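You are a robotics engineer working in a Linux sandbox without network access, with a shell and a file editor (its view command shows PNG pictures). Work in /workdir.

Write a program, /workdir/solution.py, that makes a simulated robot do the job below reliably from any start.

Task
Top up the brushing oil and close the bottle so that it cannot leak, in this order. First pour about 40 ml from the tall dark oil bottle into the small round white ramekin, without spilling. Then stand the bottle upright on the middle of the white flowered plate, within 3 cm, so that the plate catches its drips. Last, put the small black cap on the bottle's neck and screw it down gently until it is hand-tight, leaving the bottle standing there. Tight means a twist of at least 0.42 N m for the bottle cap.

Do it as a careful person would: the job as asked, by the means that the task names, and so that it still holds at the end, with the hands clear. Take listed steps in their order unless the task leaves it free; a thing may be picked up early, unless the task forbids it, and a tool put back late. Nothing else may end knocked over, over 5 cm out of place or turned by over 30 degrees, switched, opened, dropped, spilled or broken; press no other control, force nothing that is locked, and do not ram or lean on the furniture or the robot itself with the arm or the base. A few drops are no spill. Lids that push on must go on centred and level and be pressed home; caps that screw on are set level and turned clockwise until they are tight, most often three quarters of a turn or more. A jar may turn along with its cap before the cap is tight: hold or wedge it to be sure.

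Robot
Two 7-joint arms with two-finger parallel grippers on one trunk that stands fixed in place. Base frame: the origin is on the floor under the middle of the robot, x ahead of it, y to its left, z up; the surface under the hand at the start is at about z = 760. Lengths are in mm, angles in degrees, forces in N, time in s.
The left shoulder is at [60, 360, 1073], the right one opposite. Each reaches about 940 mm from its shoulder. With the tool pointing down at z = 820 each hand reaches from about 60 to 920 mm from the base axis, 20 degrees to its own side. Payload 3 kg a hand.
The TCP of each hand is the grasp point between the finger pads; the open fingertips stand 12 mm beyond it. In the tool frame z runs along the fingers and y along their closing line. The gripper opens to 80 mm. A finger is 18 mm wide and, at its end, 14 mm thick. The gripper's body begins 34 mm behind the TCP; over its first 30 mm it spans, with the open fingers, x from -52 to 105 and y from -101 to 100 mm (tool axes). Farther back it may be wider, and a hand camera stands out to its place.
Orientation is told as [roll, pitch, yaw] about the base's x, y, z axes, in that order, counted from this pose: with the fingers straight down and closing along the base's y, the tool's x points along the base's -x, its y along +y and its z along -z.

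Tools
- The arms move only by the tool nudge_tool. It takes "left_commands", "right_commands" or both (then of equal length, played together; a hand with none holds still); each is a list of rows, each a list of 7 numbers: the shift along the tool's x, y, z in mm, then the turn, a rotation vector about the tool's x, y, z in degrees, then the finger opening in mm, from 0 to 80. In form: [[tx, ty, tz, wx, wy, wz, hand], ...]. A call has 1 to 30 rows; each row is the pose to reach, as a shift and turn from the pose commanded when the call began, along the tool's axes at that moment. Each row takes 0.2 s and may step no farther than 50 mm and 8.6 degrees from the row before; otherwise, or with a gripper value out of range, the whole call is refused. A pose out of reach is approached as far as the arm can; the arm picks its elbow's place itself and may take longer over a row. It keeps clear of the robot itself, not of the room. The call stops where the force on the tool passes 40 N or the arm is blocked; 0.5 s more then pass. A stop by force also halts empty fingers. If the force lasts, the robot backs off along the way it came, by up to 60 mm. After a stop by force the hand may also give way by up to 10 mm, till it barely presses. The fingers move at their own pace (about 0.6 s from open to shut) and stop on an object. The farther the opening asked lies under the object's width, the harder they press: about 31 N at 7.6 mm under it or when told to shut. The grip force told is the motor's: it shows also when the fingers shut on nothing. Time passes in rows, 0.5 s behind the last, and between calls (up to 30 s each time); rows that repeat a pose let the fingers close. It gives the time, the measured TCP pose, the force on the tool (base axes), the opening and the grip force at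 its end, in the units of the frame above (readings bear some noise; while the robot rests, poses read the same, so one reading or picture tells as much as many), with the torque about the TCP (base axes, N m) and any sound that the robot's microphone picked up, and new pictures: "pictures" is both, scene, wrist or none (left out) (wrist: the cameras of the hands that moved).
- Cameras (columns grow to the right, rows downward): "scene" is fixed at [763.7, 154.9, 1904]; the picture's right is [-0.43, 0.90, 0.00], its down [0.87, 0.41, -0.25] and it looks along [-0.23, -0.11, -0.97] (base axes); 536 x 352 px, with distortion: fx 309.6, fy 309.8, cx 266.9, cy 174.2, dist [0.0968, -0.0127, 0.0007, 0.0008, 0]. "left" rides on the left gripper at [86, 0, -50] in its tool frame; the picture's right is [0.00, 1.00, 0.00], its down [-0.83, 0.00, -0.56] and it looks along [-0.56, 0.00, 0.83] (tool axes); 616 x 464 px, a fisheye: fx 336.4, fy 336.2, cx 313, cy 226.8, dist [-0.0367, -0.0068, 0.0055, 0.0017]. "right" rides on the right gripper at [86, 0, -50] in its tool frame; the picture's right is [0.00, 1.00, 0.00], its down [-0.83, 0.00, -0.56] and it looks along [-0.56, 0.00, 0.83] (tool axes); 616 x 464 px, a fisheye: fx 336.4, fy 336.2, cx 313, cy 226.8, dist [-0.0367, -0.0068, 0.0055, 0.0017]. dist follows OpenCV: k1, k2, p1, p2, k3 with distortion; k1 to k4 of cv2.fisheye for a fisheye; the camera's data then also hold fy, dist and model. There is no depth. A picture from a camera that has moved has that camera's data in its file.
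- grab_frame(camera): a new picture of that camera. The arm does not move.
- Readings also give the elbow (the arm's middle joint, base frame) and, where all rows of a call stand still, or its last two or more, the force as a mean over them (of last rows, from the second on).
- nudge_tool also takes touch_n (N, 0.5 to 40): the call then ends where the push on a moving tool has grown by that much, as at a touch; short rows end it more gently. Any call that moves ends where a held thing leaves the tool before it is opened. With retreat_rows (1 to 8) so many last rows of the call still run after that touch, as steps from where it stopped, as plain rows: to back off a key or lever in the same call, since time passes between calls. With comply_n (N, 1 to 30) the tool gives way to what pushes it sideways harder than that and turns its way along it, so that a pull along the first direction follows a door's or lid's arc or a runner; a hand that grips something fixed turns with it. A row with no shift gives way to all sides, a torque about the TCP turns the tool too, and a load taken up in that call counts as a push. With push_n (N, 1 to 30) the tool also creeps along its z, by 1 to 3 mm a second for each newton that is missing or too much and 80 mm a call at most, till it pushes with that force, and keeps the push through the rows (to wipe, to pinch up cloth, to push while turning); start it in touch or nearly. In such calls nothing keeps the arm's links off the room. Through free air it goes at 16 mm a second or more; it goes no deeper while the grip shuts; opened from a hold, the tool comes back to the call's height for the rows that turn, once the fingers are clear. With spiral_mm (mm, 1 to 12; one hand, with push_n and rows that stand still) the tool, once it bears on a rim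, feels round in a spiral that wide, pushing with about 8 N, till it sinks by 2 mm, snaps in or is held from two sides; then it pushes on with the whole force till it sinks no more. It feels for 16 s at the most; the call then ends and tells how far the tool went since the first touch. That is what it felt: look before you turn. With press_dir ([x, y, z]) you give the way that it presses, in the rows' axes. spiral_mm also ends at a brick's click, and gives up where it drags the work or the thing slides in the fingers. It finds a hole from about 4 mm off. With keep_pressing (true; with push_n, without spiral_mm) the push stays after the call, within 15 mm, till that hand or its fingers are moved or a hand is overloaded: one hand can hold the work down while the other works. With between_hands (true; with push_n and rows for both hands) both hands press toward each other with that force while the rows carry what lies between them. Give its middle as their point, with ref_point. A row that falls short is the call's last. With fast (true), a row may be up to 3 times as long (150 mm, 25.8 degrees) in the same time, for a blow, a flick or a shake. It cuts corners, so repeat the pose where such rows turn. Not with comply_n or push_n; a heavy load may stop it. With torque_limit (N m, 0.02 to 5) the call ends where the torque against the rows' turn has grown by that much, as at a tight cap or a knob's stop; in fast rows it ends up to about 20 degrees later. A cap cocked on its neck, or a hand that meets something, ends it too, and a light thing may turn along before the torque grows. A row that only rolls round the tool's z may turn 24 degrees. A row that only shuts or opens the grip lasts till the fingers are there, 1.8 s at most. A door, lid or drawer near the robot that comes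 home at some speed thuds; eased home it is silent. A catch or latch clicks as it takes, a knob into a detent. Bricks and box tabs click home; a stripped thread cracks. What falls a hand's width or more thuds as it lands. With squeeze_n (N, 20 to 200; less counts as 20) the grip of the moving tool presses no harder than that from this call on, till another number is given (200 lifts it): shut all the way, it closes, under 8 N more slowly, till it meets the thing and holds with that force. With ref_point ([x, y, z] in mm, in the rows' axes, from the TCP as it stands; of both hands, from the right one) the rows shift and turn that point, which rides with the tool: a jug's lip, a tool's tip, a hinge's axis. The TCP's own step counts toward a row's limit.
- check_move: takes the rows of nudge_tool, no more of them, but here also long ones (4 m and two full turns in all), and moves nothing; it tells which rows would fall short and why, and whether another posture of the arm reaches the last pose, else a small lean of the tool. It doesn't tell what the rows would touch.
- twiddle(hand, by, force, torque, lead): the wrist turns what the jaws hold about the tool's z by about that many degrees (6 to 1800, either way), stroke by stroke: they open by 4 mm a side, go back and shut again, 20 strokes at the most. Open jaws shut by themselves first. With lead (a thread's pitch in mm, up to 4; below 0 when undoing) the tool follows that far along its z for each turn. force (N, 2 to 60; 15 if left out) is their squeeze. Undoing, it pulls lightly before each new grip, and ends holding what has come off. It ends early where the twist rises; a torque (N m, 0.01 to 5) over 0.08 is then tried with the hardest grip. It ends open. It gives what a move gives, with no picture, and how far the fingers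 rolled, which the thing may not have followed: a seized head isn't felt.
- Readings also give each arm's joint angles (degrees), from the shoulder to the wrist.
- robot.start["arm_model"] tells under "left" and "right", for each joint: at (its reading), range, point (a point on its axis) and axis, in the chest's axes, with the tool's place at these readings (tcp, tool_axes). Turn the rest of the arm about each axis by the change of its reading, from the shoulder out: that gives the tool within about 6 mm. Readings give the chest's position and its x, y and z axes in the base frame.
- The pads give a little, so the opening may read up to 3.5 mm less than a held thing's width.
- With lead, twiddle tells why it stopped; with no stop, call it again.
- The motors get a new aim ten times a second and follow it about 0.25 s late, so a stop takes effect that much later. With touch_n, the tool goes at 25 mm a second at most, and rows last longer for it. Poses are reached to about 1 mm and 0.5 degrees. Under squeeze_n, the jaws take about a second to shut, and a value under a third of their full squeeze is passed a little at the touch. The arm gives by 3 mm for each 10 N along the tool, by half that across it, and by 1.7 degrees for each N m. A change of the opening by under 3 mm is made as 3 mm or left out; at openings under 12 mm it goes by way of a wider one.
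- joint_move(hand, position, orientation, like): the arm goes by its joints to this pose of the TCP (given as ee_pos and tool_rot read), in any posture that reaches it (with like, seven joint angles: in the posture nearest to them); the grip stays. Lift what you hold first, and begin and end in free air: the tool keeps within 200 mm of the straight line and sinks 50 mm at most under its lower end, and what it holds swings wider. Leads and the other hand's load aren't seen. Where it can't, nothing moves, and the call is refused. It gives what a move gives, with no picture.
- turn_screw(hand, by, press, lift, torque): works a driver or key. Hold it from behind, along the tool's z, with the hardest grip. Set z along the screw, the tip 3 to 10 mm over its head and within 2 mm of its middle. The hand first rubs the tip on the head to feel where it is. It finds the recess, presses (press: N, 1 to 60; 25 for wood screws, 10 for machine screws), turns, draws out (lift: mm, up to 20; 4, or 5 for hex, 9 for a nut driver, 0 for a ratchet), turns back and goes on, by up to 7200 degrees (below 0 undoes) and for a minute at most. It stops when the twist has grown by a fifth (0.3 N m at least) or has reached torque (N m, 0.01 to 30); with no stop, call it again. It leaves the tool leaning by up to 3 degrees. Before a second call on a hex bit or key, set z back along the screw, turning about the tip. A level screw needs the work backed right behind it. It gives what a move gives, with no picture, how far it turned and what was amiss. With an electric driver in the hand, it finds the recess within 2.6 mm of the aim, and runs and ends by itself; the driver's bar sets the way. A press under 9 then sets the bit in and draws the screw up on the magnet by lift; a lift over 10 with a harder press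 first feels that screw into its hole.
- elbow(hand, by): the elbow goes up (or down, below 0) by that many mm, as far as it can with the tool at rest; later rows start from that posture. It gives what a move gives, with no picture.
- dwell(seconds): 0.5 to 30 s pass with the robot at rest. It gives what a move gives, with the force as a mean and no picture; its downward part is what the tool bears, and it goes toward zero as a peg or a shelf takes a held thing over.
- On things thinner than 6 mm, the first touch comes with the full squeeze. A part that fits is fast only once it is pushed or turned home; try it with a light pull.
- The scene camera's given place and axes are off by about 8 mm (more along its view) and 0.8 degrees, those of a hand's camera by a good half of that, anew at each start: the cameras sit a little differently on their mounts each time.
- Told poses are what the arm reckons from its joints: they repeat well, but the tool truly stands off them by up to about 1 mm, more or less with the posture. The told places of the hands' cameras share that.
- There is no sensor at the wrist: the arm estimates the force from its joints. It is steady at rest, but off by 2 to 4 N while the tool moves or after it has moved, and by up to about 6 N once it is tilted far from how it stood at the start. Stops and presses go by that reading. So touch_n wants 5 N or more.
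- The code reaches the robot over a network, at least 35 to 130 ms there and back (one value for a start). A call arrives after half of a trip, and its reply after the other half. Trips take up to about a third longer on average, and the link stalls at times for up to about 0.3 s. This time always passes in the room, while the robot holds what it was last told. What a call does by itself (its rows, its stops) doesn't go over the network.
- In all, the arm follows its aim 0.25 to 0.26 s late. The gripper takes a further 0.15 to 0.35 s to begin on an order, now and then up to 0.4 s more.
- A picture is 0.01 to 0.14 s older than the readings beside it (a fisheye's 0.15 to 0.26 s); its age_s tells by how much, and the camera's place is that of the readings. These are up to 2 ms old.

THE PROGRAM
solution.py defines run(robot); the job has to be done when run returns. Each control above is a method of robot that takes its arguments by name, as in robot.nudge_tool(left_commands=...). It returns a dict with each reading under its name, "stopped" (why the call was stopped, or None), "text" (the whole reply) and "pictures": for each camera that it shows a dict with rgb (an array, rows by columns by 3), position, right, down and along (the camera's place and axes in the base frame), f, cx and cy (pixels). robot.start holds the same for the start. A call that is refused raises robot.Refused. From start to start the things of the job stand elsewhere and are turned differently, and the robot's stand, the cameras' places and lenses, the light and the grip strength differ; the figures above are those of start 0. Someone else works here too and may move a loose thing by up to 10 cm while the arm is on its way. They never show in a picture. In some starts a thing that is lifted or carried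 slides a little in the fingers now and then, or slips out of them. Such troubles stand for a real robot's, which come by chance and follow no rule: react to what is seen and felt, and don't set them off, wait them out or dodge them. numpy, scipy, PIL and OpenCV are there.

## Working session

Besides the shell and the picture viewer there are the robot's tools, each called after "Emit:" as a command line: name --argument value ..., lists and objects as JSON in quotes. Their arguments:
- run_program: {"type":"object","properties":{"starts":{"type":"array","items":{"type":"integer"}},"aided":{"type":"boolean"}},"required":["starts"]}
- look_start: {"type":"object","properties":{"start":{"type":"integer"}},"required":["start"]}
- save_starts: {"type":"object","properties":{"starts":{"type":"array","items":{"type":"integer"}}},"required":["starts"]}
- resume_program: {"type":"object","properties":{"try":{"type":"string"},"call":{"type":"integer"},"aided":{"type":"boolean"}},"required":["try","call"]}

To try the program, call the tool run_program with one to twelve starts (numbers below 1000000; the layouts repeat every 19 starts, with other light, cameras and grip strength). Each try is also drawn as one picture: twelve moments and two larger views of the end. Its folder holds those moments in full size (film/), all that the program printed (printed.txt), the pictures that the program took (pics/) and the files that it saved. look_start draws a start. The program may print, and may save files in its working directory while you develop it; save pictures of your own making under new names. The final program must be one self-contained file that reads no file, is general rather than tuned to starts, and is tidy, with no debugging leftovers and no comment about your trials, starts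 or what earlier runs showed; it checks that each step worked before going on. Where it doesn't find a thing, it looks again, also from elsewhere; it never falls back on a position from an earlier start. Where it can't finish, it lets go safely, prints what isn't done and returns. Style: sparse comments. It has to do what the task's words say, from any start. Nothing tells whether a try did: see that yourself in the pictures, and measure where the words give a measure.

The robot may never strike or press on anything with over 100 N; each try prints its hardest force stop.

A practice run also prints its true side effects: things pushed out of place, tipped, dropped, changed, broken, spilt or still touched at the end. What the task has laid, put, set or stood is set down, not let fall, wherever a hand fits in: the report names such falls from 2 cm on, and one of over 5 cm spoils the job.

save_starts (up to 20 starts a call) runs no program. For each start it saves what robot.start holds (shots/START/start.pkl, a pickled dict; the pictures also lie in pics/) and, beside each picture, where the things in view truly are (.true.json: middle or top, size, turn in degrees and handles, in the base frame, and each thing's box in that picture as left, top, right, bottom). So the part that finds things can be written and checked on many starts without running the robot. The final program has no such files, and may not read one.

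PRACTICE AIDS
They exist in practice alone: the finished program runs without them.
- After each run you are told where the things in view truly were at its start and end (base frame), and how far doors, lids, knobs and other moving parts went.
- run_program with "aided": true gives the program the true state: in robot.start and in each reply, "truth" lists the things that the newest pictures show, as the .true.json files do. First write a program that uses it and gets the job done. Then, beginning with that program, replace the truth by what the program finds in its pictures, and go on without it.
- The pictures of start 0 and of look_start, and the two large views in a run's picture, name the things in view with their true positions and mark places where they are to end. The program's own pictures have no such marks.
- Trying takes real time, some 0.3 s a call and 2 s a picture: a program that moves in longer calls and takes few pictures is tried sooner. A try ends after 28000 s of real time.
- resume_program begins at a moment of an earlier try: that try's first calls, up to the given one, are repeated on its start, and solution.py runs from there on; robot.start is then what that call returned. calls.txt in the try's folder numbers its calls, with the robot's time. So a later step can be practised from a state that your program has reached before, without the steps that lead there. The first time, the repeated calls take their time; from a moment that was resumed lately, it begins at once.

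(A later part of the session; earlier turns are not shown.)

```bash
cd /workdir && sed -n 1,340p src/g_job.py
```

```text
# ---------------------------------------------------------------- the job

PORTION_ML = 40.0
TIGHT_NM = 0.6
THREAD_LEAD, LEAST_TURN = 3.6, 160.0
BOTTLE_WIDTH, CAP_WIDTH, CAP_OPENING = 58.0, 32.5, 54.0
TOURS = {"left": [((520, 200, 1220), 0, 25), ((740, 270, 1200), -85, 5), ((520, 300, 1170), -35, -15)],
         "right": [((440, -330, 1220), 0, 25), ((700, -380, 1200), 75, 5), ((430, -430, 1150), 40, -15)]}
FITTERS = {"plate": fit_round(PLATE), "ramekin": fit_round(RIM), "cap": fit_cap}
FINDERS = {"bottle": find_bottle, "plate": find_plate, "ramekin": find_ramekin, "cap": find_cap}


class Gauge:
    """Reads what was added to the ramekin off its far wall, from a camera that stands still."""

    RADIUS, HEIGHTS = 38.0, np.arange(4, 40, 0.2)

    def __init__(self, view, ramekin):
        angles = bearing(ramekin - view.place) + np.arange(-46, 47, 2.0)
        self.wall = ring(ramekin, self.RADIUS, angles)[:, None] + self.HEIGHTS[:, None] * UP
        self.level = self.HEIGHTS[np.argmax(np.median(self._rises(view), axis=0) * (self.HEIGHTS < 33))]
        self.zero = self._level(view)

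    def _rises(self, view):
        blue = view.look_up(cv2.GaussianBlur(view.rgb[..., 2], (0, 0), 0.7), self.wall)[0]
        return ndimage.gaussian_filter1d(np.log(blue + 20), 3, axis=1, order=1)

    def _level(self, view):
        rises = self._rises(view) * (abs(self.HEIGHTS - self.level - 1) < 4.5)
        levels = np.sort(np.interp([peak(rise) for rise in rises], range(len(self.HEIGHTS)), self.HEIGHTS))
        self.level = levels[len(levels) // 4:-len(levels) // 4].mean()
        return self.level

    def added(self, view):
        return (self._level(view) - self.zero) * np.pi * self.RADIUS ** 2 / 1000


class Job:
    def __init__(self, robot):
        self.rig = Rig(robot)
        self.places, self.origins, self.holds, self.gauges = {}, {}, {}, {}
        self.rig.clutter = Clutter(self.rig.first_views.values(), self.places)
        self.bottle_yaw, self.cap_top, self.poured, self.screwed = 0.0, UP, 0.0, 0.0
        self.surveyed = self.capped = self.tight = False
        self.carrier, self.state, self.lookout = "right", None, None

    @property
    def helper(self):
        return OTHER[self.carrier]

    def steps_left(self):
        steps = [("look over the table", self.survey, self.surveyed),
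                 ("pour the oil", self.pour, self.poured > PORTION_ML - 4),
                 ("stand the bottle on the plate", self.stand_on_plate, self.off_centre() < 20),
                 ("screw the cap on", self.close_bottle, self.tight)]
        return [(name, step) for name, step, done in steps if not done]

    def off_centre(self):
        known = {"bottle", "plate"} <= self.places.keys()
        return norm((self.places["bottle"] - self.places["plate"])[:2]) if known else np.inf

    # Looking

    def survey(self):
        rig = self.rig
        seen = {hand: [rig.first_views[hand]] for hand in HANDS}
        for hand in HANDS:
            for p, yaw, pitch in TOURS[hand]:
                rig.glide(hand, [(np.array(p, float), downward(yaw, pitch))], step=45, swing=8, rest=3)
                seen[hand].append(rig.look(hand))
        views = seen["left"] + seen["right"]
        corners = {hand: agreed_corners(seen[hand]) for hand in HANDS}
        fits = []
        for _ in range(3):
            fit_mounts(rig.mounts, corners, [fit for fit in fits if fit])
            fits = [self.note(name, FINDERS[name](views)) for name in ("bottle", "plate", "ramekin")]
        self.note("cap", find_cap(views))
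        self.note("mill", find_mill(views, self.places.get("bottle", np.zeros(3))))
        rig.clutter, self.surveyed = Clutter(views, self.places), True
        if {"bottle", "plate", "cap"} <= self.places.keys():
            self.free_cap()

    def note(self, name, fit):
        if fit and name == "cap":
            axis, view = fit.R[:, 2], min((edges[0] for edges in fit.edges), key=lambda view: norm(view.place - fit.p))
            upturned = axis @ self.cap_top < -0.3 or axis[2] > 0.9 and looks_hollow(view, fit.p)
            self.cap_top = -axis if upturned else axis
            self.stands(name, fit.p + CAP_HEIGHT / 2 * axis, fit.R)
        elif fit:
            self.stands(name, fit.p, fit.R)
        print("  note", name, fit and (fit.x, round(fit.support, 2), fit.count))
        return fit

    def stands(self, name, p, R):
        on_plate = name in ("bottle", "cap") and "plate" in self.places and norm((p - self.places["plate"])[:2]) < 70
        self.places[name] = at_height(p, TABLE + PLATE_FLOOR * on_plate)
        if name == "bottle":
            self.bottle_yaw = bearing(R[:, 0])

    def refind(self, name, views):
        """Looks for a thing where it was, then round there."""
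        p = self.places[name]
        if name == "bottle":
            fit = Fit(BOTTLE, views, standing(p[2], self.bottle_yaw), p[:2], [20, 20])
        else:
            fit = FITTERS[name](views, p)
        if fit.support < 0.75 or fit.count < 25:
            found = FINDERS[name](views, around(p, 130))
            if fit.support < 0.6 or fit.count < 25 or found and found.support > fit.support + 0.1:
                fit = found
        return self.note(name, fit)

    def search(self, name):
        """Looks the table over patch by patch, nearest to the thing's last place first."""
        patches = np.array([(x, y, TABLE) for x in (780, 400) for y in (150, -100, -350)])
        for patch in patches[np.argsort(norm(patches - self.places.get(name, patches[0])))]:
            with suppress(Unfinished):
                lookouts = Lookouts(self.rig, self.helper, ring(patch, 170, range(0, 360, 45)), (20, 40), (430, 560))
                self.watch(lookouts, from_aside(self.rig.random.uniform(0, 360), 0))
                if self.note(name, FINDERS[name]([self.rig.look(self.helper)], around(patch, 260))):
                    return
        raise Unfinished(f"the {name} was not found")

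    def know(self, *names):
        for name in names:
            if name not in self.places:
                self.search(name)

    def balls(self, hand):
        return self.rig.balls(hand, self.holds.get(hand, STEADY).balls)

    def swept(self, path):
        hold = self.holds.get(self.carrier, at_bottle(140, shape=BOTTLE_BALLS))
        return self.balls(self.carrier)[None] if path is None else self.rig.arms[self.carrier].balls(path, hold.balls)

    def make_way(self, path):
        self.rig.park(self.helper, self.balls(self.carrier), self.swept(path).reshape(-1, 4))

    def watch(self, lookouts, liking=np.zeros_like, path=None):
        """Brings the helper to its best lookout, out of the way of the carrier's coming path."""
        self.lookout = lookouts, liking, path
        self.rig.settle(self.helper, lookouts.q, lookouts.costs(self.swept(path), liking), self.balls(self.carrier))

    def watch_bottle(self, foot, heading, path=None):
        axis = foot + np.arange(0, BOTTLE_HEIGHT + BOTTLE_LIFT, 30.0)[:, None] * UP
        points = np.r_[axis, ring(foot, 100, range(0, 360, 45))]
        self.watch(Lookouts(self.rig, self.helper, points, (45, 58), (400, 480)), from_aside(heading, 90), path)

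    def views(self, first=None):
        """The helper's picture and, as long as more are asked for, pictures from two other sides."""
        yield (view := first or self.rig.look(self.helper))
        for _ in range(2):
            self.lookout[0].shun(view.place)
            self.watch(*self.lookout)
            yield (view := self.rig.look(self.helper))

    def observe(self, measure, view=None):
        return next(filter(None, map(measure, self.views(view))), None)

    def has_moved(self, name, slack, view=None):
        before = self.places[name]
        if not self.observe(lambda view: self.refind(name, [view]), view):
            self.search(name)
            return True
        return norm(self.places[name] - before) > slack

    # Holding and letting go

    def holding(self, hand):
        width = self.rig.width(hand)
        return -5 < width - BOTTLE_WIDTH < 9 if hand == self.carrier else abs(width - CAP_WIDTH) < 3.5

    def lift_off(self, name, hand, hold):
        self.holds[hand], self.origins[name] = hold, self.places.pop(name)

    def release(self, hand):
        self.rig.grip(hand, 80 if hand == self.carrier else CAP_OPENING)
        self.holds.pop(hand, None)

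    def set_down(self, name, hand, lowest=TABLE - 12):
        """Lowers what the hand holds until it bears on something, and lets go."""
        rig, hold = self.rig, self.holds[hand]
        foot, force = (MIDDLE, 9) if name == "bottle" else (0, 6)
        if self.holding(hand):
            height = hold.thing(*rig.pose(hand))[0][2] - foot - lowest
            stopped = rig.shift(hand, -height * UP, step=2.5, rest=0, touch_n=force)
            print("  set down", name, stopped and stopped[:90], hold.thing(*rig.pose(hand))[0])
        self.stands(name, *hold.thing(*rig.pose(hand)))
        self.release(hand)

    def put_back(self, name, hand):
        rig, hold, origin = self.rig, self.holds[hand], self.origins[name]
        state = hold.state(*rig.pose(hand))
        spots, routes = ((origin, self.places["plate"]), bottle_over) if name == "bottle" else ((origin,), cap_onto)
        over = not state[4] and any(norm((state[:3] - spot)[:2]) < 25 for spot in spots)
        if self.holding(hand) and not over:
            plan = self.plan_from(hand, state, [Leg(routes(origin), hold, others=self.balls(OTHER[hand]))])
            rig.carry(hand, hold, plan.routes[0][:3], step=22, swing=4.5)
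        if self.holding(hand) and name == "cap":
            rig.shift(hand, min(TABLE + 70 - rig.pose(hand)[0][2], 0) * UP)
        self.set_down(name, hand)

    def withdraw(self, hand):
        """Takes an empty hand out from among the things."""
        p, R = self.rig.aims[hand]
        if abs(R[2, 2]) < 0.3 and norm((p - self.places.get("bottle", p))[:2]) < 60:
            self.rig.glide(hand, [(p + up * UP - back * toward(bearing(R[:, 2])), R) for up, back in WAY_OUT], step=20)
        elif self.rig.clutter.gap(np.r_[p, 0][None, None])[0] < 60:
            self.rig.shift(hand, 90 * UP, step=20)

    def let_go(self):
        """Puts down whatever is held, and takes both hands out from among the things."""
        for name, hand in (("cap", self.helper), ("bottle", self.carrier)):
            for _ in range(3):
                with suppress(Unfinished):
                    if hand in self.holds and name not in self.places:
                        self.put_back(name, hand)
                    if not self.rig.openings[hand]:
                        self.release(hand)
                    self.withdraw(hand)
                    break
                with suppress(Unfinished):
                    self.rig.park(OTHER[hand], self.balls(hand))
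        if self.holds:
            raise Unfinished("what is held could not be put down")

    def plan_from(self, hand, state, legs):
        """Plans the first two legs, with an eye to as many of the later ones as can be had."""
        for count in range(max(len(legs), 2), 1, -1):
            if plan := self.rig.plan(hand, [(0.0, self.rig.joints(hand), state)], legs[:count]):
                print("  plan", count, len(legs), round(plan.cost, 2), plan.routes[0][-1])
                return plan
        raise Unfinished(f"there is no free way for the {hand} hand")

    # Taking the bottle

    def plate_legs(self, _hand, hold):
        return [Leg(bottle_over(self.places["plate"] + PLATE_FLOOR * UP), hold, ["bottle"]),
                Leg(single((-BOTTLE_LIFT, 0)), Hold(hold.offset, hold.R), ["bottle"]),
                Leg(single(*WAY_OUT), Hold(hold.offset, hold.R), ["bottle"])]

    def gauge_lookouts(self, hand):
        ramekin = self.places["ramekin"]
        points = np.r_[ring(ramekin + 20 * UP, Gauge.RADIUS, range(0, 360, 20)), ring(ramekin + 110 * UP, 80, range(0, 360, 60))]
        if hand not in self.gauges or norm(self.gauges[hand].points[0] - points[0]) > 10:
            self.gauges[hand] = Lookouts(self.rig, hand, points, (40, 52), (210, 260, 320))
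        return self.gauges[hand]

    def pour_legs(self, hand, hold):
        def watchable(path):
            swept = self.rig.arms[hand].balls(path[-5::2], hold.balls)
            azimuth = bearing(swept[-1, -1] - swept[-1, -2])
            return self.gauge_lookouts(OTHER[hand]).costs(swept, from_aside(azimuth, 105)).min(initial=HOPELESS)

        return [Leg(to_ramekin(self.rig.clutter), hold, ["bottle"], judge=watchable),
                Leg(tilt_back(self.rig.clutter), hold, ["bottle"]), *self.plate_legs(hand, hold)]

    def grasps(self, holds, later_legs):
        """Ways to take the bottle, as (hand, hold, plan), best first; squarely on two faces if that can be had."""
        rig, options = self.rig, []
        for skew in (0, 13, -13):
            for hand, (hold, price), quarter in itertools.product(HANDS, holds, range(0, 360, 90)):
                way = approach(upright(self.places["bottle"] + MIDDLE * UP, wrap(self.bottle_yaw + quarter + skew)))
                if abs(wrap(way[0][3] - bearing(way[0][:3] - rig.arms[hand].shoulder))) < 135:
                    legs = [Leg(lambda _: [(way, price)], hold, ["bottle"]), *later_legs(hand, hold)]
                    if plan := rig.plan(hand, rig.starts(hand, way[:1], hold, 200), legs):
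                        options.append((hand, hold, plan))
            if options:
                return sorted(options, key=lambda option: option[2].cost)
        raise Unfinished("no hand can get at the bottle")

    def take_bottle(self, choose_grasp, grasp=None):
        rig = self.rig
        for _ in range(5):
            self.let_go()
            (hand, hold, plan), grasp = grasp or choose_grasp(), None
            if hand == self.helper:
                self.make_way(None)
            self.carrier, planned, yaw = hand, plan.routes[0][-1], self.bottle_yaw
            print("  grasp", hand, hold.offset[2] + MIDDLE, planned, round(plan.cost, 2))
            self.watch_bottle(self.places["bottle"], planned[3], np.concatenate(plan.paths[:2]))
            rig.reach(hand, plan.paths[0][:1], self.balls(self.helper))
            behind = [plan.routes[0][0]]
            for step in range(1, 6):
                fit = self.refind("bottle", [rig.look(h) for h in (HANDS if step < 5 else [self.helper])])
                state = upright(self.places["bottle"] + MIDDLE * UP, planned[3] + wrap(self.bottle_yaw - yaw, 90))
                if not fit or norm((state - planned)[:2]) > 9 or abs((state - planned)[3]) > 12:
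                    break
                if step < 5:
                    behind.append(approach(state)[step])
                    rig.carry(hand, hold, behind[-1:], step=20, opening=80)
            else:
                rig.grip(hand, 0)
                if self.holding(hand):
                    self.holds[hand], self.state = hold, behind[-1]
                    middle, axes = hold.thing(*rig.pose(hand))
                    return self.stands("bottle", middle + axes[:, 0] * ((state[:3] - middle) @ axes[:, 0]), axes)
                self.release(hand)
            rig.carry(hand, hold, behind[::-1])
            self.size_up_bottle()
        raise Unfinished("the bottle could not be gripped")

    def size_up_bottle(self):
        """Finds the bottle anew; how it is turned shows only from several sides."""
        self.has_moved("bottle", 0)
        self.watch_bottle(self.places["bottle"], self.bottle_yaw)
        fit = fit_bottle([self.rig.look(self.carrier), *self.views()], self.places["bottle"])
        self.note("bottle", fit.support > 0.5 and fit)

    def pick_up_bottle(self, later_legs):
        def legs(hand, hold):
            return [Leg(single((BOTTLE_LIFT, 0)), hold, ["bottle"]), *later_legs(hand, Hold(hold.offset, hold.R, BOTTLE_BALLS))]

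        self.know("bottle", "ramekin", "plate")
        for _ in range(5):
            self.take_bottle(lambda: self.grasps(CARRY_HOLDS, legs)[0])
            hand, hold, standing_state = self.carrier, self.holds[self.carrier], self.state
            self.lift_off("bottle", hand, Hold(hold.offset, hold.R, BOTTLE_BALLS))
            with suppress(Halted):
                for height in (35, BOTTLE_LIFT):
                    self.move_bottle([raised(standing_state, height)], step=15)
                    if not self.check_bottle():
                        break
                else:
                    return
            self.let_go()
            self.has_moved("bottle", 0)
        raise Unfinished("the bottle kept slipping")

    def move_bottle(self, route, step=22, rest=2):
        self.rig.carry(self.carrier, self.holds[self.carrier], route, step=step, swing=4.5, rest=rest)
        self.state = np.array(route[-1])

    def check_bottle(self, view=None):
        """Takes in how far the bottle has slid and swung in the fingers, and tells whether it is held well."""
        hand = self.carrier
        pose, hold = self.rig.pose(hand), self.holds[hand]
        axes, height = hold.thing(*pose)[1], hold.offset[2] + MIDDLE

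        def place(x):
```

```bash
cd /workdir && sed -n 341,700p src/g_job.py; cat dev/logger.py; cat dev/build.sh; cat dev/ed.py
```

```text
            swung = axes @ turn("y", x[3])
            return pose[0] + swung @ [x[1], x[2], -x[0]], swung @ turn("z", x[4])

        def measure(view):
            fits = []
            for slid in range(0, 70, 14):
                fits.append(Fit(BOTTLE, [view], place, [height + slid, 4, 0, 0, 0], [15, 5, 1.5, 4, 3], (12, 6, 3, 2)))
                if fits[-1].support > 0.85:
                    break
            fit = max(fits, key=lambda fit: fit.support)
            print("  held", fit.x, [round(f.support, 2) for f in fits], fit.count)
            return fit if fit.support > 0.5 and fit.count > 40 else None

        fit = self.holding(hand) and self.observe(measure, view)
        if not fit:
            return False
        hold = self.holds[hand] = hold.refitted(*pose, fit.p + MIDDLE * fit.R[:, 2], fit.R @ turn("z", -fit.x[4]))
        return fit.x[0] < 158 and abs(np.degrees(np.arcsin(-hold.R[2, 2])) - 6) < 6

    # Pouring

    def pour(self):
        for _ in range(8):
            if self.poured > PORTION_ML - 4:
                return print(f"Poured {self.poured:.0f} ml.")
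            if self.carrier not in self.holds:
                self.pick_up_bottle(self.pour_legs)
            plan = self.plan_from(self.carrier, self.state, self.pour_legs(self.carrier, self.holds[self.carrier]))
            azimuth, _, spin = plan.routes[0][-1][3:]
            self.make_way(plan.paths[0])
            self.move_bottle(plan.routes[0][:3])
            self.watch(self.gauge_lookouts(self.helper), from_aside(azimuth, 105), plan.paths[1][::-1])
            if self.has_moved("ramekin", 6):
                continue
            states = pour_states(self.rig.clutter, azimuth, spin)
            try:
                self.move_bottle(states[:1])
                self.check_bottle()
                if not self.has_moved("ramekin", 6):
                    self.trickle(states)
            finally:
                self.move_bottle([*states[POUR_TILTS < self.state[4]][::-1], above_ramekin(states)])
        raise Unfinished(f"only {self.poured:.0f} ml were poured")

    def trickle(self, states):
        """Tips the bottle bit by bit, going by the rise of the oil. Ends early if the ramekin moves."""
        rig, ramekin, before = self.rig, self.places["ramekin"], self.poured
        gauge = Gauge(rig.look(self.helper), ramekin)

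        def tip(tilt, rest=0):
            self.move_bottle([[np.interp(tilt, POUR_TILTS, column) for column in states.T]], rest=rest)
            view = rig.look(self.helper)
            rim = Fit(RIM, [view], standing(TABLE), ramekin[:2], [10, 10], (5, 3))
            in_place = rim.support > 0.45 and norm(rim.p - ramekin) < 2
            if in_place:
                self.poured = before + gauge.added(view)
            print("  tip", round(tilt, 2), rig.now["clock"], round(self.poured, 1), round(gauge.level, 2), round(rim.support, 2))
            return in_place

        tilt, readings = POUR_TILTS[0] + 2, []
        while tip(tilt):
            readings.append((rig.now["clock"], self.poured))
            (then, earlier), missing = readings[-3:][0], PORTION_ML - self.poured
            flow = (self.poured - earlier) / max(rig.now["clock"] - then, 1.0)
            if missing < 1.2 + 0.6 * flow:
                tip(tilt - 7, rest=10)
                return
            if self.poured - before < 1.5:
                tilt += np.interp(tilt, [72, 84], [1.8, 0.55])
            else:
                tilt += np.clip(0.12 * (np.clip(missing / 4, 2, 4) - flow), -0.5, 0.25)
            if tilt > POUR_TILTS[-1] or not self.holding(self.carrier):
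                raise Unfinished(f"the bottle gave only {self.poured:.0f} ml")

    # Standing the bottle on the plate

    def bring_to_plate(self):
        for _ in range(6):
            plan = self.plan_from(self.carrier, self.state, self.plate_legs(self.carrier, self.holds[self.carrier]))
            above = plan.routes[0][-1]
            self.make_way(plan.paths[0])
            self.move_bottle(plan.routes[0])
            self.watch_bottle(self.places["plate"], above[3], plan.paths[1])
            for height in (45, 12):
                view = self.rig.look(self.helper)
                self.check_bottle(view)
                if self.has_moved("plate", 8, view):
                    self.move_bottle([above])
                    break
                self.move_bottle([upright(self.places["plate"] + (PLATE_FLOOR + MIDDLE + height) * UP, above[3])], step=12)
            else:
                return self.set_down("bottle", self.carrier)
        raise Unfinished("the plate did not stay put")

    def check_standing(self):
        if not self.observe(lambda view: self.refind("bottle", [view])):
            self.places.pop("bottle")
            raise Unfinished("the bottle is not seen standing")
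        print(f"The bottle stands {self.off_centre():.0f} mm from the plate's middle.")

    def stand_on_plate(self):
        if self.carrier not in self.holds:
            self.pick_up_bottle(self.plate_legs)
        self.bring_to_plate()
        self.let_go()
        self.check_standing()

    # The cap

    def seat(self):
        return self.places["bottle"] + (BOTTLE_HEIGHT - SEAT_DEPTH) * UP

    def cap_yaws(self):
        """A lying cap is taken across its axis, a standing one any way round."""
        return np.arange(-180, 180, 10) if abs(self.cap_top[2]) > 0.5 else bearing(self.cap_top) + np.array([0, 180])

    def plan_cap(self, hand, later_legs, others=NO_BALLS):
        """The best way for a hand to take the cap and go on with it, as (cost, hold, plan)."""
        rig, options = self.rig, [(HOPELESS, None, None)]
        if self.capped:
            self.places["cap"] = self.seat()
        above = [upright(self.places["cap"] + OVER_CAP * UP, yaw) for yaw in self.cap_yaws()]
        for lean in CAP_LEANS:
            hold = at_cap(lean)
            legs = [Leg(single((-OVER_CAP, 0)), hold, ["cap"], others), *later_legs(hand, hold, others)]
            if plan := rig.plan(hand, rig.starts(hand, above, hold, 220 // len(above)), legs):
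                options.append((plan.cost + abs(lean) / 100, hold, plan))
        return min(options, key=lambda option: option[0])

    def neck_legs(self, _hand, hold, others):
        return [Leg(cap_onto(self.seat()), hold, ["cap"], others), Leg(first_turn, at_cap(0), ["cap"], others)]

    def aside_legs(self, hand, hold, others):
        """To bare table beside the plate. A cap that is not upright is set down tipped toward that."""
        spots = np.concatenate([ring(self.places["plate"], radius, range(0, 360, 15)) for radius in (210, 250)])
        spots = self.rig.clutter.bare_spots(spots)
        prices = norm((spots - self.rig.arms[hand].shoulder - 400 * toward(0))[:, :2]) / 400
        prices += norm(spots - self.places["cap"]) / 800
        lean = np.degrees(np.arcsin(-hold.R[0, 2]))

        def routes(state):
            top = self.cap_top @ turn("z", state[3])
            tips = [0] if top[2] > 0.5 else [t for t in TIPPING_LEANS - lean if (turn("y", t) @ top - top)[2] > 0.76]
            for tip, i in itertools.product(tips, np.argsort(prices)[:3]):
                spot = spots[i] + (tip != 0) * (hold.offset + TIPPING_RAISE * UP - turn("y", tip) @ hold.offset)
                yield from ((route, price + prices[i]) for route, price in cap_ways(state, spot, (70, 200, OVER_NECK), tip))
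        return [Leg(routes, hold, ["cap"], others)]

    def steadying_grasp(self):
        """The grasp on the bottle that leaves the other hand the best way with the cap, and the cost of both."""
        unhindered = {hand: self.plan_cap(OTHER[hand], self.neck_legs)[0] for hand in HANDS}
        grasps = self.grasps([(STEADY, 0.0)], lambda hand, hold: [])
        best, least = grasps[0], HOPELESS
        for hand, hold, plan in sorted(grasps, key=lambda grasp: grasp[2].cost + unhindered[grasp[0]]):
            if plan.cost + unhindered[hand] + 1 < least:
                cost = plan.cost + self.plan_cap(OTHER[hand], self.neck_legs, self.rig.arms[hand].balls(plan.joints)[0])[0]
                print("  steady option", hand, plan.state[3], round(plan.cost, 2), round(unhindered[hand], 2), round(cost, 2))
                if cost < least:
                    best, least = (hand, hold, plan), cost
        return best, least

    def spot_cap(self):
        self.know("cap")
        for _ in range(3):
            points = np.concatenate([ring(self.places["cap"], radius, range(0, 360, 45)) for radius in (20, 100)])
            self.watch(Lookouts(self.rig, self.helper, points, (15, 35), (260, 340, 430, 560)))
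            view = self.rig.look(self.helper)
            self.rig.clutter.carve([view])
            if not self.has_moved("cap", 80, view):
                break

    def reach_cap(self, later_legs):
        """Brings the helper's open fingers round the cap. Gives the hold and the cap's state."""
        rig, hand, way_up = self.rig, self.helper, round(self.cap_top[2])
        for _ in range(5):
            _, hold, plan = self.plan_cap(hand, later_legs, self.balls(self.carrier))
            if not plan:
                raise Unfinished("the cap is out of reach")
            rig.reach(hand, plan.paths[0][:1], self.balls(self.carrier))
            above, planned = plan.routes[0]
            print("  cap plan", hand, round(plan.cost, 2), hold.offset, above, plan.state, self.cap_top)
            for height in (90, 35, 0):
                seen = self.capped or self.refind("cap", [rig.look(hand)])
                skew = min(wrap(self.cap_yaws() - planned[3]), key=abs)
                if not seen or norm(self.places["cap"] - planned[:3]) > 12 or abs(skew) > 12 or round(self.cap_top[2]) != way_up:
                    break
                state = upright(self.places["cap"] + height * UP, planned[3] + skew)
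                rig.carry(hand, hold, [state], step=15, opening=CAP_OPENING)
            else:
                return hold, state
            rig.carry(hand, hold, [above], step=20)
            if not seen:
                self.spot_cap()
            if round(self.cap_top[2]) != way_up:
                raise Unfinished("the cap lies another way up than it seemed")
        raise Unfinished("the cap did not stay put")

    def fetch_cap(self, later_legs):
        """Takes the cap and brings it just over where it is to go. Gives its state there."""
        rig, hand = self.rig, self.helper
        hold, state = self.reach_cap(later_legs)
        route = self.plan_from(hand, state, later_legs(hand, hold, self.balls(self.carrier))).routes[0]
        rig.grip(hand, 0)
        self.lift_off("cap", hand, hold)
        self.cap_top = hold.tool(route[-1])[1] @ hold.tool(state)[1].T @ self.cap_top
        with suppress(Halted):
            if self.holding(hand):
                rig.carry(hand, hold, [*route[:-1], raised(route[-1], SEAT_DEPTH + 14)], swing=8)
                if self.holding(hand):
                    return route[-1]
        self.cap_top = UP
        raise Unfinished("the cap's way was barred" if self.holding(hand) else "the cap slipped from the fingers")

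    def best_mover(self):
        return min((self.plan_cap(hand, self.aside_legs)[0], hand) for hand in HANDS)

    def move_cap_aside(self):
        self.carrier = OTHER[self.best_mover()[1]]
        self.rig.park(self.carrier, self.balls(self.helper))
        state = self.fetch_cap(self.aside_legs)
        self.set_down("cap", self.helper, state[2] - (0 if state[4] else 12))
        self.withdraw(self.helper)
        self.spot_cap()

    def free_cap(self):
        """Moves the cap aside now if the bottle, once on the plate, would bar the way to it."""
        def pick_cost():
            return min(self.plan_cap(hand, lambda *_: [])[0] for hand in HANDS)

        home, self.places["bottle"] = self.places["bottle"], self.places["plate"]
        later = pick_cost()
        self.places["bottle"] = home
        print("  free cap", later)
        if later > 1.2 and pick_cost() < later - 0.2:
            self.move_cap_aside()

    def seat_cap(self, seated):
        """Feels the cap onto the neck and lets go, so that it settles level."""
        rig, hand, hold = self.rig, self.helper, self.holds[self.helper]
        for ahead in (0, 4, -4):
            rig.carry(hand, hold, [raised(seated, SEAT_DEPTH + 10, ahead)], step=10)
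            free = rig.force(hand)
            rig.shift(hand, -(SEAT_DEPTH + 16) * UP, step=1.5, rest=0, touch_n=6)
            touched = height = hold.thing(*rig.pose(hand))[0][2] - seated[2]
            if self.holding(hand) and touched > SEAT_DEPTH - 4:
                rig.shift(hand, 0.0, rest=4, push_n=8, spiral_mm=6, press_dir=(-UP @ rig.aims[hand][1]).tolist())
                height = hold.thing(*rig.pose(hand))[0][2] - seated[2]
            sunk, caught = max(SEAT_DEPTH, touched) - height > 4, norm((rig.force(hand) - free)[:2]) > 9
            print("  seat", touched, height, rig.force(hand) - free, hold.thing(*rig.pose(hand))[0] - seated[:3])
            if sunk or caught or not self.holding(hand):
                self.release(hand)
                self.capped, self.screwed = True, 0.0
                return seated
        raise Unfinished("the cap would not go onto the neck")

    def start_thread(self, state):
        rig, hand, hold = self.rig, self.helper, at_cap(0)
        route = self.plan_from(hand, state, [Leg(first_turn, hold, ["cap"], self.balls(self.carrier))]).routes[0]
        rig.carry(hand, hold, route[:2], swing=8, opening=CAP_OPENING)
        rig.grip(hand, 0)
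        if not self.holding(hand):
            self.capped = False
            self.stands("cap", *rig.pose(hand))
            raise Unfinished("the cap is not on the neck")
        before = rig.pose(hand)[1]
        stopped = rig.carry(hand, hold, route[1:], swing=8, push_n=6, torque_limit=0.35)
        self.screwed += to_rotvec(before.T @ rig.pose(hand)[1])[2]
        print("  first", stopped, self.screwed, rig.force(hand))

    def twiddle(self, by, torque):
        """Tells whether the twist rose to the torque."""
        rig, hand = self.rig, self.helper
        stopped = rig.call("twiddle", hand, by=by, force=25, torque=torque, lead=THREAD_LEAD if by > 0 else -THREAD_LEAD)
        self.screwed += np.sign(by) * abs(rig.now.get("fingers rolled", 0.0))
        print("  twiddle", stopped, self.screwed, rig.pose(hand)[0])
        self.release(hand)
        return "torque asked" in (stopped or "")

    def screw_cap(self, state):
        """A twist that rises too soon means a cocked cap: it is backed off and started anew."""
        for torque in TIGHT_NM - np.array([0, 0.03, 0.06]):
            self.start_thread(state)
            firm = self.twiddle(540, torque)
            if firm and self.screwed > LEAST_TURN:
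                self.tight = True
                return print(f"The cap is tight at {torque:.2f} N m after {self.screwed:.0f} degrees.")
            if firm:
                self.twiddle(-self.screwed - 45, torque)
                self.screwed = 0.0
            state = upright(self.seat(), at_cap(0).state(*self.rig.pose(self.helper))[3])
        raise Unfinished("the cap did not come tight")

    def ready_cap(self):
        """Gets the cap upright and within reach. Gives the grasp that steadies the bottle meanwhile."""
        if not self.capped:
            self.spot_cap()
        for _ in range(8):
            if self.cap_top[2] > 0.5:
                grasp, cost = self.steadying_grasp()
                if cost < 4.5 or self.capped:
                    return grasp
            self.move_cap_aside()
        raise Unfinished("the cap could not be set upright")

    def close_bottle(self):
        self.step_back()
        self.take_bottle(lambda: self.steadying_grasp()[0], self.ready_cap())
        self.has_moved("plate", 0)
        if self.off_centre() > 20:
            raise Unfinished("the bottle is off the plate's middle")
        self.screw_cap(self.reach_cap(self.neck_legs)[1] if self.capped else self.seat_cap(self.fetch_cap(self.neck_legs)))
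        self.let_go()
        self.watch_bottle(self.places["bottle"], self.state[3])
        self.check_standing()

    def step_back(self):
        with suppress(Unfinished):
            self.let_go()
        for hand in (self.helper, self.carrier):
            with suppress(Unfinished):
                if hand not in self.holds:
                    self.rig.park(hand, self.balls(OTHER[hand]))


def run(robot):
    job = Job(robot)
    for _ in range(10):
        if not job.steps_left():
            break
        name, step = job.steps_left()[0]
        try:
            step()
        except Unfinished as setback:
            print(f"Setback in the step '{name}': {setback}.")
            job.step_back()
    job.step_back()
    print(f"Not done: {'; '.join(name for name, _ in job.steps_left())}." if job.steps_left() else "Done.")


import pickle as _pickle, time as _time, traceback as _tb
np.set_printoptions(precision=1, suppress=True, linewidth=200)
class _Proxy:
    def __init__(s, r): s._r, s.start, s.Refused, s.log = r, r.start, r.Refused, [('start', {}, dict(r.start))]
    def __getattr__(s, name):
        def call(**kw):
            try: out = getattr(s._r, name)(**kw)
            except s.Refused as e:
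                s.log.append((name, kw, str(e))); raise
            s.log.append((name, kw, dict(out))); return out
        return call
_run = run
def run(robot):
    import builtins
    p = _Proxy(robot); lines = []; t0 = _time.time()
    def _print(*a):
        line = ' '.join(map(str, a)); lines.append(f"[{len(p.log)-1}] {line}")
        if not line.startswith('  '): builtins.print(line)
    globals()['print'] = _print
    try: _run(p)
    except Exception: builtins.print(_tb.format_exc()[-900:])
    finally:
        _pickle.dump(p.log, open('log.pkl', 'wb')); open('debug.txt', 'w').write('\n'.join(lines) + '\n')
        builtins.print('real', round(_time.time() - t0))
cd /workdir; cat src/*.py > solution.py; [ "$1" = final ] || cat dev/logger.py >> solution.py; python3 -m py_compile solution.py && wc -l solution.py

def sub(f,a,b,n=1):
    s=open(f).read(); assert s.count(a)>=1,(f,a); assert n==0 or s.count(a)==n,(f,a,s.count(a)); open(f,'w').write(s.replace(a,b))
def between(f,a,b,new):
    s=open(f).read(); i=s.index(a); j=s.index(b,i) if b else len(s); open(f,'w').write(s[:i]+new+s[j:])
A,B,C,D,E,F,G=['src/'+n for n in 'a_head.py b_view.py c_find.py d_arm.py e_rig.py f_routes.py g_job.py'.split()]
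```

```bash
cd /workdir && cat dev/t34.py; cat dev/sim.py; ls runs | tail -40; cat dev/e31.py
```

```text
exec(open('dev/rep.py').read())
import re,builtins
out=[]
for run in sys.argv[1:]:
    print=lambda *a:None
    r=Run(run); line=run+': '
    for l in open(f'runs/{run}/debug.txt'):
        m=re.match(r'\[(\d+)\]   note cap \(array\(\[(.*?),(.*?)[\],]',l)
        if not m or int(m.group(1))<15: continue
        i=int(m.group(1)); v=r.view(i); p=np.array([float(m.group(2)),float(m.group(3)),TABLE])
        f=fit_cap([v],p); g=find_cap([v],around(p,130)); h=[]
        print=lambda *a:h.extend(a[1:]); looks_hollow(v,f.p); t=r.truth(i,'bottle cap')
        line+=f"[{t and t['tilt']} {'L' if len(f.x)>2 else 'S'}{f.support:.2f} {'miss ' if not g or norm(g.p-f.p)>12 else ''}{h[0]:.2f}@{h[1]}] "
    builtins.print(line,flush=True)
"""Kinematic stand-in for the robot, with perception replaced by truth + visibility. usage: sim.py seed layouts..."""
exec(open('dev/off.py').read())
import builtins, traceback, copy
class World:
    class Refused(Exception): pass
    def __init__(s,k,seed):
        d=s.d=pickle.load(open(f'tmp/lay{k}.pkl','rb')); s.start=d['start']; s.rng=rng=np.random.default_rng(seed*100+k)
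        s.arms={h:Arm(s.start,h) for h in HANDS}; s.q={h:np.array(s.start[h+'_joint angles'],float) for h in HANDS}
        s.w={h:80. for h in HANDS}; s.clock=0; s.held={}; s.notes=[]; s.calls=0; s.pics=0; s.ml=0; s.turned=0
        P=d['places']; P['cap']=P['mill']+[30,-110,0]
        s.T={n:[p.copy(),np.eye(3)] for n,p in P.items()}; s.T['bottle'][1]=turn('z',d['yaw'])
        s.aim={h:s.pose(h) for h in HANDS}; s.mingap=[999,999]
        s.tomove=[None,'bottle','ramekin','plate','cap'][seed%5]
        s.c=s.clutter({})
        s.start={**s.start,**s.reply()}
    def clutter(s,places):
        c=RealClutter.__new__(RealClutter); d=s.d; c.places=places; c.corner=d['corner']
        if 'clean' not in d:
            H=d['heights'].copy(); cells=grid(10.,TABLE); H[norm(cells-d['places']['bottle'])<110]=0; d['heights']=H
            d['clean']=ndimage.distance_transform_edt(np.arange(0,500,5.)>H[...,None],sampling=c.SPACING)
        c.distance=d['clean']; c.heights=d['heights']; c.bare_spots=lambda p:p[c.gap(np.c_[p+90*UP,np.full(len(p),88)][:,None],['cap'])>0]; c.carve=lambda v:None; return c
    def pose(s,h): p,R=s.arms[h].forward(s.q[h])[:2]; return p[0],R[0]
    def reply(s,stopped=None):
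        o={'clock':s.clock,'stopped':stopped,'text':'fingers rolled: 250'}; s.calls+=1
        for h in HANDS:
            p,R=s.pose(h)
            with warnings.catch_warnings():
                warnings.simplefilter('ignore'); o[h+'_tool_rot']=Rotation.from_matrix(R@downward().T).as_euler('xyz',degrees=True)
            o[h+'_ee_pos']=p; o[h+'_joint angles']=s.q[h]; o[h+'_gripper_width']=s.w[h]; o[h+'_contact_force']=[0,0,0]; o[h+'_torque']=[0,0,max(0,s.turned-330)*.022*(s.w[h]<40)]
        return o
    def check(s,h):
        p,R=s.pose(h)
        if h in s.held:
            n,a,b=s.held[h]; new=[p+R@a,R@b]
            if n=='cap' and norm(new[0]-s.T['bottle'][0]-296*UP)<9: s.turned-=to_rotvec(new[1]@s.T[n][1].T)[2]
            s.T[n]=new
        B=s.arms[h].balls(s.q[h],KNUCKLE_BALLS); O=s.arms[OTHER[h]].balls(s.q[OTHER[h]],KNUCKLE_BALLS)[0]
        s.c.places={n:t[0] for n,t in s.T.items() if n!='cap' and t[0][2]<770 and not(n=='bottle' and abs(R[2,2])<.3 and norm((p-t[0])[:2])<135)}
        g=[s.c.gap(B)[0],gap_between(B,O)[0]]; s.mingap=np.minimum(s.mingap,g)
        if min(g)<0:
            w='HIT '+'<'.join(f.name for f in traceback.extract_stack()[::-1] if 'g_job' in f.filename)
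            if w not in s.notes: s.notes.append(w)
        n=s.tomove
        if n and JOB[0].surveyed and norm(p-s.T[n][0])<(260 if n!='cap' else 150):
            s.tomove=None
            for _ in range(200):
                new=s.T[n][0]+s.rng.uniform(50,100)*toward(s.rng.uniform(0,360)); r=RealClutter.POSTS[n][0][0]
                s.c.places={m:t[0] for m,t in s.T.items() if m!=n and t[0][2]<770}
                if new[0]>190+r and s.c.gap(np.c_[ring(new+12*UP,r+3,range(0,360,20)),np.zeros(18)][None])[0]>4:
                    s.T[n]=[new,turn('z',s.rng.uniform(-25,25))@s.T[n][1]]; s.notes.append(f'moved {n} {new[:2].round()}'); break
    def nudge_tool(s,touch_n=None,torque_limit=None,**kw):
        h='left' if 'left_commands' in kw else 'right'; p0,R0=s.aim[h]; stopped=None
        for row in np.array(kw[h+'_commands']):
            p,R=p0+R0@row[:3],R0@from_rotvec(row[3:6]); s.clock+=.2
            q,e=s.arms[h].solve(s.q[h],p,R,5); s.aim[h]=p,R
            if e[0]<3: s.q[h]=q[0]
            s.check(h)
            if touch_n and h in s.held:
                n=s.held[h][0]; t=s.T[n][0]
                floor=s.T['bottle'][0][2]+296 if n=='cap' and norm((t-s.T['bottle'][0])[:2])<10 else TABLE+5*(norm((t-s.T['plate'][0])[:2])<60)
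                if t[2]<=floor: stopped='changed by as much as was asked'; break
            if torque_limit and (s.turned-330)*.022>torque_limit: stopped='torque'; break
        if row[6]>1: s.w[h]=row[6]; s.held.pop(h,None)
        elif h not in s.held:
            p,R=s.pose(h); s.w[h]=0.
            for n,w,z in (('cap',32.5,16),('bottle',58,160)):
                if norm((p-s.T[n][0])[:2])<12 and abs(p[2]-s.T[n][0][2]-z)<40: s.held[h]=(n,(s.T[n][0]-p)@R,R.T@s.T[n][1]); s.w[h]=w; break
        s.clock+=.6
        s.ml+=max(0,np.degrees(np.arccos(min(1,s.T['bottle'][1][2,2])))-86)*1.5
        return s.reply(stopped)
    def joint_move(s,hand,position,orientation,like):
        for q in np.linspace(s.q[hand],like,6)[1:]: s.q[hand]=q; s.check(hand)
        s.aim[hand]=s.pose(hand); s.clock+=2; return s.reply()
    def twiddle(s,hand,**kw): s.w[hand]=50; s.held.pop(hand,None); s.turned=357; return {**s.reply('the twist at the wrist rose to the torque asked for'),'fingers rolled':250.}
    def dwell(s,seconds): s.clock+=seconds; return s.reply()
    def grab_frame(s,camera):
        p,R=s.pose(camera); A=R@LENS_AXES; s.pics+=1
        return {'pictures':{camera:{**s.start['pictures'][camera],'position':p+R@LENS,'right':A[:,0],'down':A[:,1],'along':A[:,2]}}}
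RealClutter=Clutter
def Clutter(views,places): return W.clutter(places)
Clutter.POSTS=RealClutter.POSTS
NAMES={id(BOTTLE):'bottle',id(CAP):'cap',id(RIM):'ramekin',id(PLATE):'plate',id(MILL):'mill'}
def obstacles(n):
    out=[NO_BALLS]
    if n!='bottle': p,R=W.T['bottle']; out.append(np.c_[p+(BOTTLE_BALLS[:,:3]+MIDDLE*UP)@R.T,BOTTLE_BALLS[:,3]])
    if n!='mill': out.append([[*(W.T['mill'][0]+z*UP),28] for z in range(20,170,30)])
    return np.concatenate(out)
class Fit:
    def __init__(s,solid,views,place,x,spread,reaches=None):
        n=NAMES.get(id(solid),'bottle'); p,R=W.T[n]; seen=total=0
        for v in views:
            pts=solid.outline(v,p,R)[0]@R.T+p; total+=len(pts); seen+=(~blocked(v.place,pts,obstacles(n))).sum() if len(pts) else 0
        def res(y):
            a,b=place(y); out=[a-p,100*(b[:,2]-R[:,2]),1e-3*(y-x)]
            if solid is BOTTLE: out.append([wrap(bearing(b[:,0]@R),90)])
            return np.concatenate(out)
        s.edges=[(v,) for v in views]; s.x=least_squares(res,np.array(x,float)).x; s.p,s.R=place(s.x); s.count=int(seen); s.support=.97*seen/max(total,1)
        if norm(place(np.array(x,float))[0]-p)>20: s.support=0.1; s.x=np.array(x,float); s.p,s.R=place(s.x)
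def finder(n,solid,least):
    def f(views,area=AREA):
        p,R=W.T[n]
        if len(area)==3: area=AREA
        fit=Fit(solid,views,standing(TABLE),np.r_[p[:2],bearing(R[:,0])][:2+(n=='bottle')],None)
        return fit if area[0][0]<p[0]<area[0][1] and area[1][0]<p[1]<area[1][1] and fit.support>least and fit.count>=25 else None
    return f
FINDERS={n:finder(n,s,l) for n,s,l in (('bottle',BOTTLE,.5),('plate',PLATE,.5),('ramekin',RIM,.7),('cap',CAP,.8))}
find_cap=FINDERS['cap']; FITTERS['cap']=fit_round(CAP); looks_hollow=lambda *a:False; find_mill=finder('mill',MILL,.5)
agreed_corners=lambda v:None; fit_mounts=lambda *a:None
class Gauge:
    RADIUS=38.
    def __init__(s,view,ramekin): s.zero=W.ml; s.level=15; s.wall=ring(ramekin+20*UP,38,bearing(ramekin-view.place)+np.arange(-46,47,2.)); s.least=1; W.gauge=s; s.zen=np.degrees(np.arccos(unit(view.place-ramekin)[2])); s.d=norm(view.place-ramekin)
    def added(s,view):
        s.least=min(s.least,(view.look_up(view.clear,s.wall)[1]&~blocked(view.place,s.wall,np.r_[view.blockers,obstacles('x')])).mean())
        s.az=wrap(bearing(view.place-W.T['ramekin'][0])-bearing(W.T['bottle'][1][:,2])); s.high=(W.T['bottle'][0]+306*W.T['bottle'][1][:,2])[2]-TABLE-46
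        return W.ml-s.zero
JOB=[None]; RealJob=Job
def Job(robot): JOB[0]=RealJob(robot); return JOB[0]
if __name__=='__main__':
  verbose=os.environ.get('V')
  for seed in map(int,sys.argv[1].split(',')):
    for k in (map(int,sys.argv[2:]) if sys.argv[2:] else range(19)):
        W=World(k,seed); lines=[]; t0=time.time()
        def print(*a):
            lines.append(' '.join(map(str,a)))
            if sum(l.startswith('Setback') for l in lines)>int(os.environ.get('N',2)): raise KeyboardInterrupt
            if verbose and not lines[-1].startswith(('  tip','  note','  held')): builtins.print(round(time.time()-t0),lines[-1])
            if verbose and lines[-1].startswith('Setback'): builtins.print(''.join(l[:110]+'\n' for l in traceback.format_exc().split('\n') if 'File' in l))
        try: run(W)
        except KeyboardInterrupt: lines[-1]='GAVE UP'
        except Exception: lines.append(traceback.format_exc()[-700:])
        g=getattr(W,'gauge',None)
        builtins.print(seed,k,f'{time.time()-t0:.0f}s calls {W.calls} pics {W.pics} gaps {W.mingap.round()}',''.join(l.split()[1][0] if l.startswith('  grasp') else 'c' for l in lines if l.startswith(('  grasp','  set down cap'))),
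            f'gauge {g.least:.2f} z{g.zen:.0f} d{g.d:.0f} a{g.az:.0f} h{g.high:.0f}' if g else '',*W.notes,*[l.replace('Setback in the step ','') for l in lines if not l.startswith(('  ','Poured','The bottle stands','The cap is tight'))],flush=True)
005_start0
006_start0
007_start0
008_start0
009_start0
010_start20
010_start21
010_start22
010_start27
010_start34
010_start35
011_start0
012_start0
012_start10
012_start4
012_start5
012_start6
012_start7
012_start9
013_start11
013_start12
013_start13
013_start14
013_start17
013_start18
014_start0
015_start0
016_start0
017_start13
017_start4
018_start0
019_start13
019_start4
020_start4
021_start39
021_start40
021_start44
021_start47
021_start50
021_start54

def run(robot):
    np.set_printoptions(precision=1, suppress=True, linewidth=200)
    rig=Rig(robot); rig.openings.update(left=0.,right=0.)
    rig.grip('right',80); p,R=rig.pose('right'); rig.shift('right',-80*unit(at_height(R[:,2],0)),step=20)
    def truth():
        o=robot.grab_frame(camera='left'); T={t['name']:t for t in o['truth']}
        return [(T[n].get('centre'),T[n].get('tilt')) for n in ('olive oil bottle','bottle cap') if n in T]
    print(truth())
    hold=at_cap(18); yaw=-55.
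    centre=np.array([519.,-36.3,TABLE+5+306])
    for r,a in [(0,0),(2,0),(2,120),(2,240),(3,0),(3,120),(3,240),(4,0),(4,120),(4,240),(5.5,0),(5.5,120),(5.5,240),(7,0),(7,120),(7,240),(0,0)]:
        neck=centre+r*toward(a)
        rig.carry('left',hold,[upright(neck+8*UP,yaw)],step=10)
        F0=np.array(rig.now['left_contact_force'])
        s=rig.shift('left',-24*UP,step=1.5,rest=0,touch_n=5)
        print(r,a,hold.thing(*rig.pose('left'))[0]-centre,np.array(rig.now['left_contact_force'])-F0,s and s[:20],truth())
        rig.shift('left',22*UP,step=5)
        if rig.width('left')<25: break
    print(truth())
```

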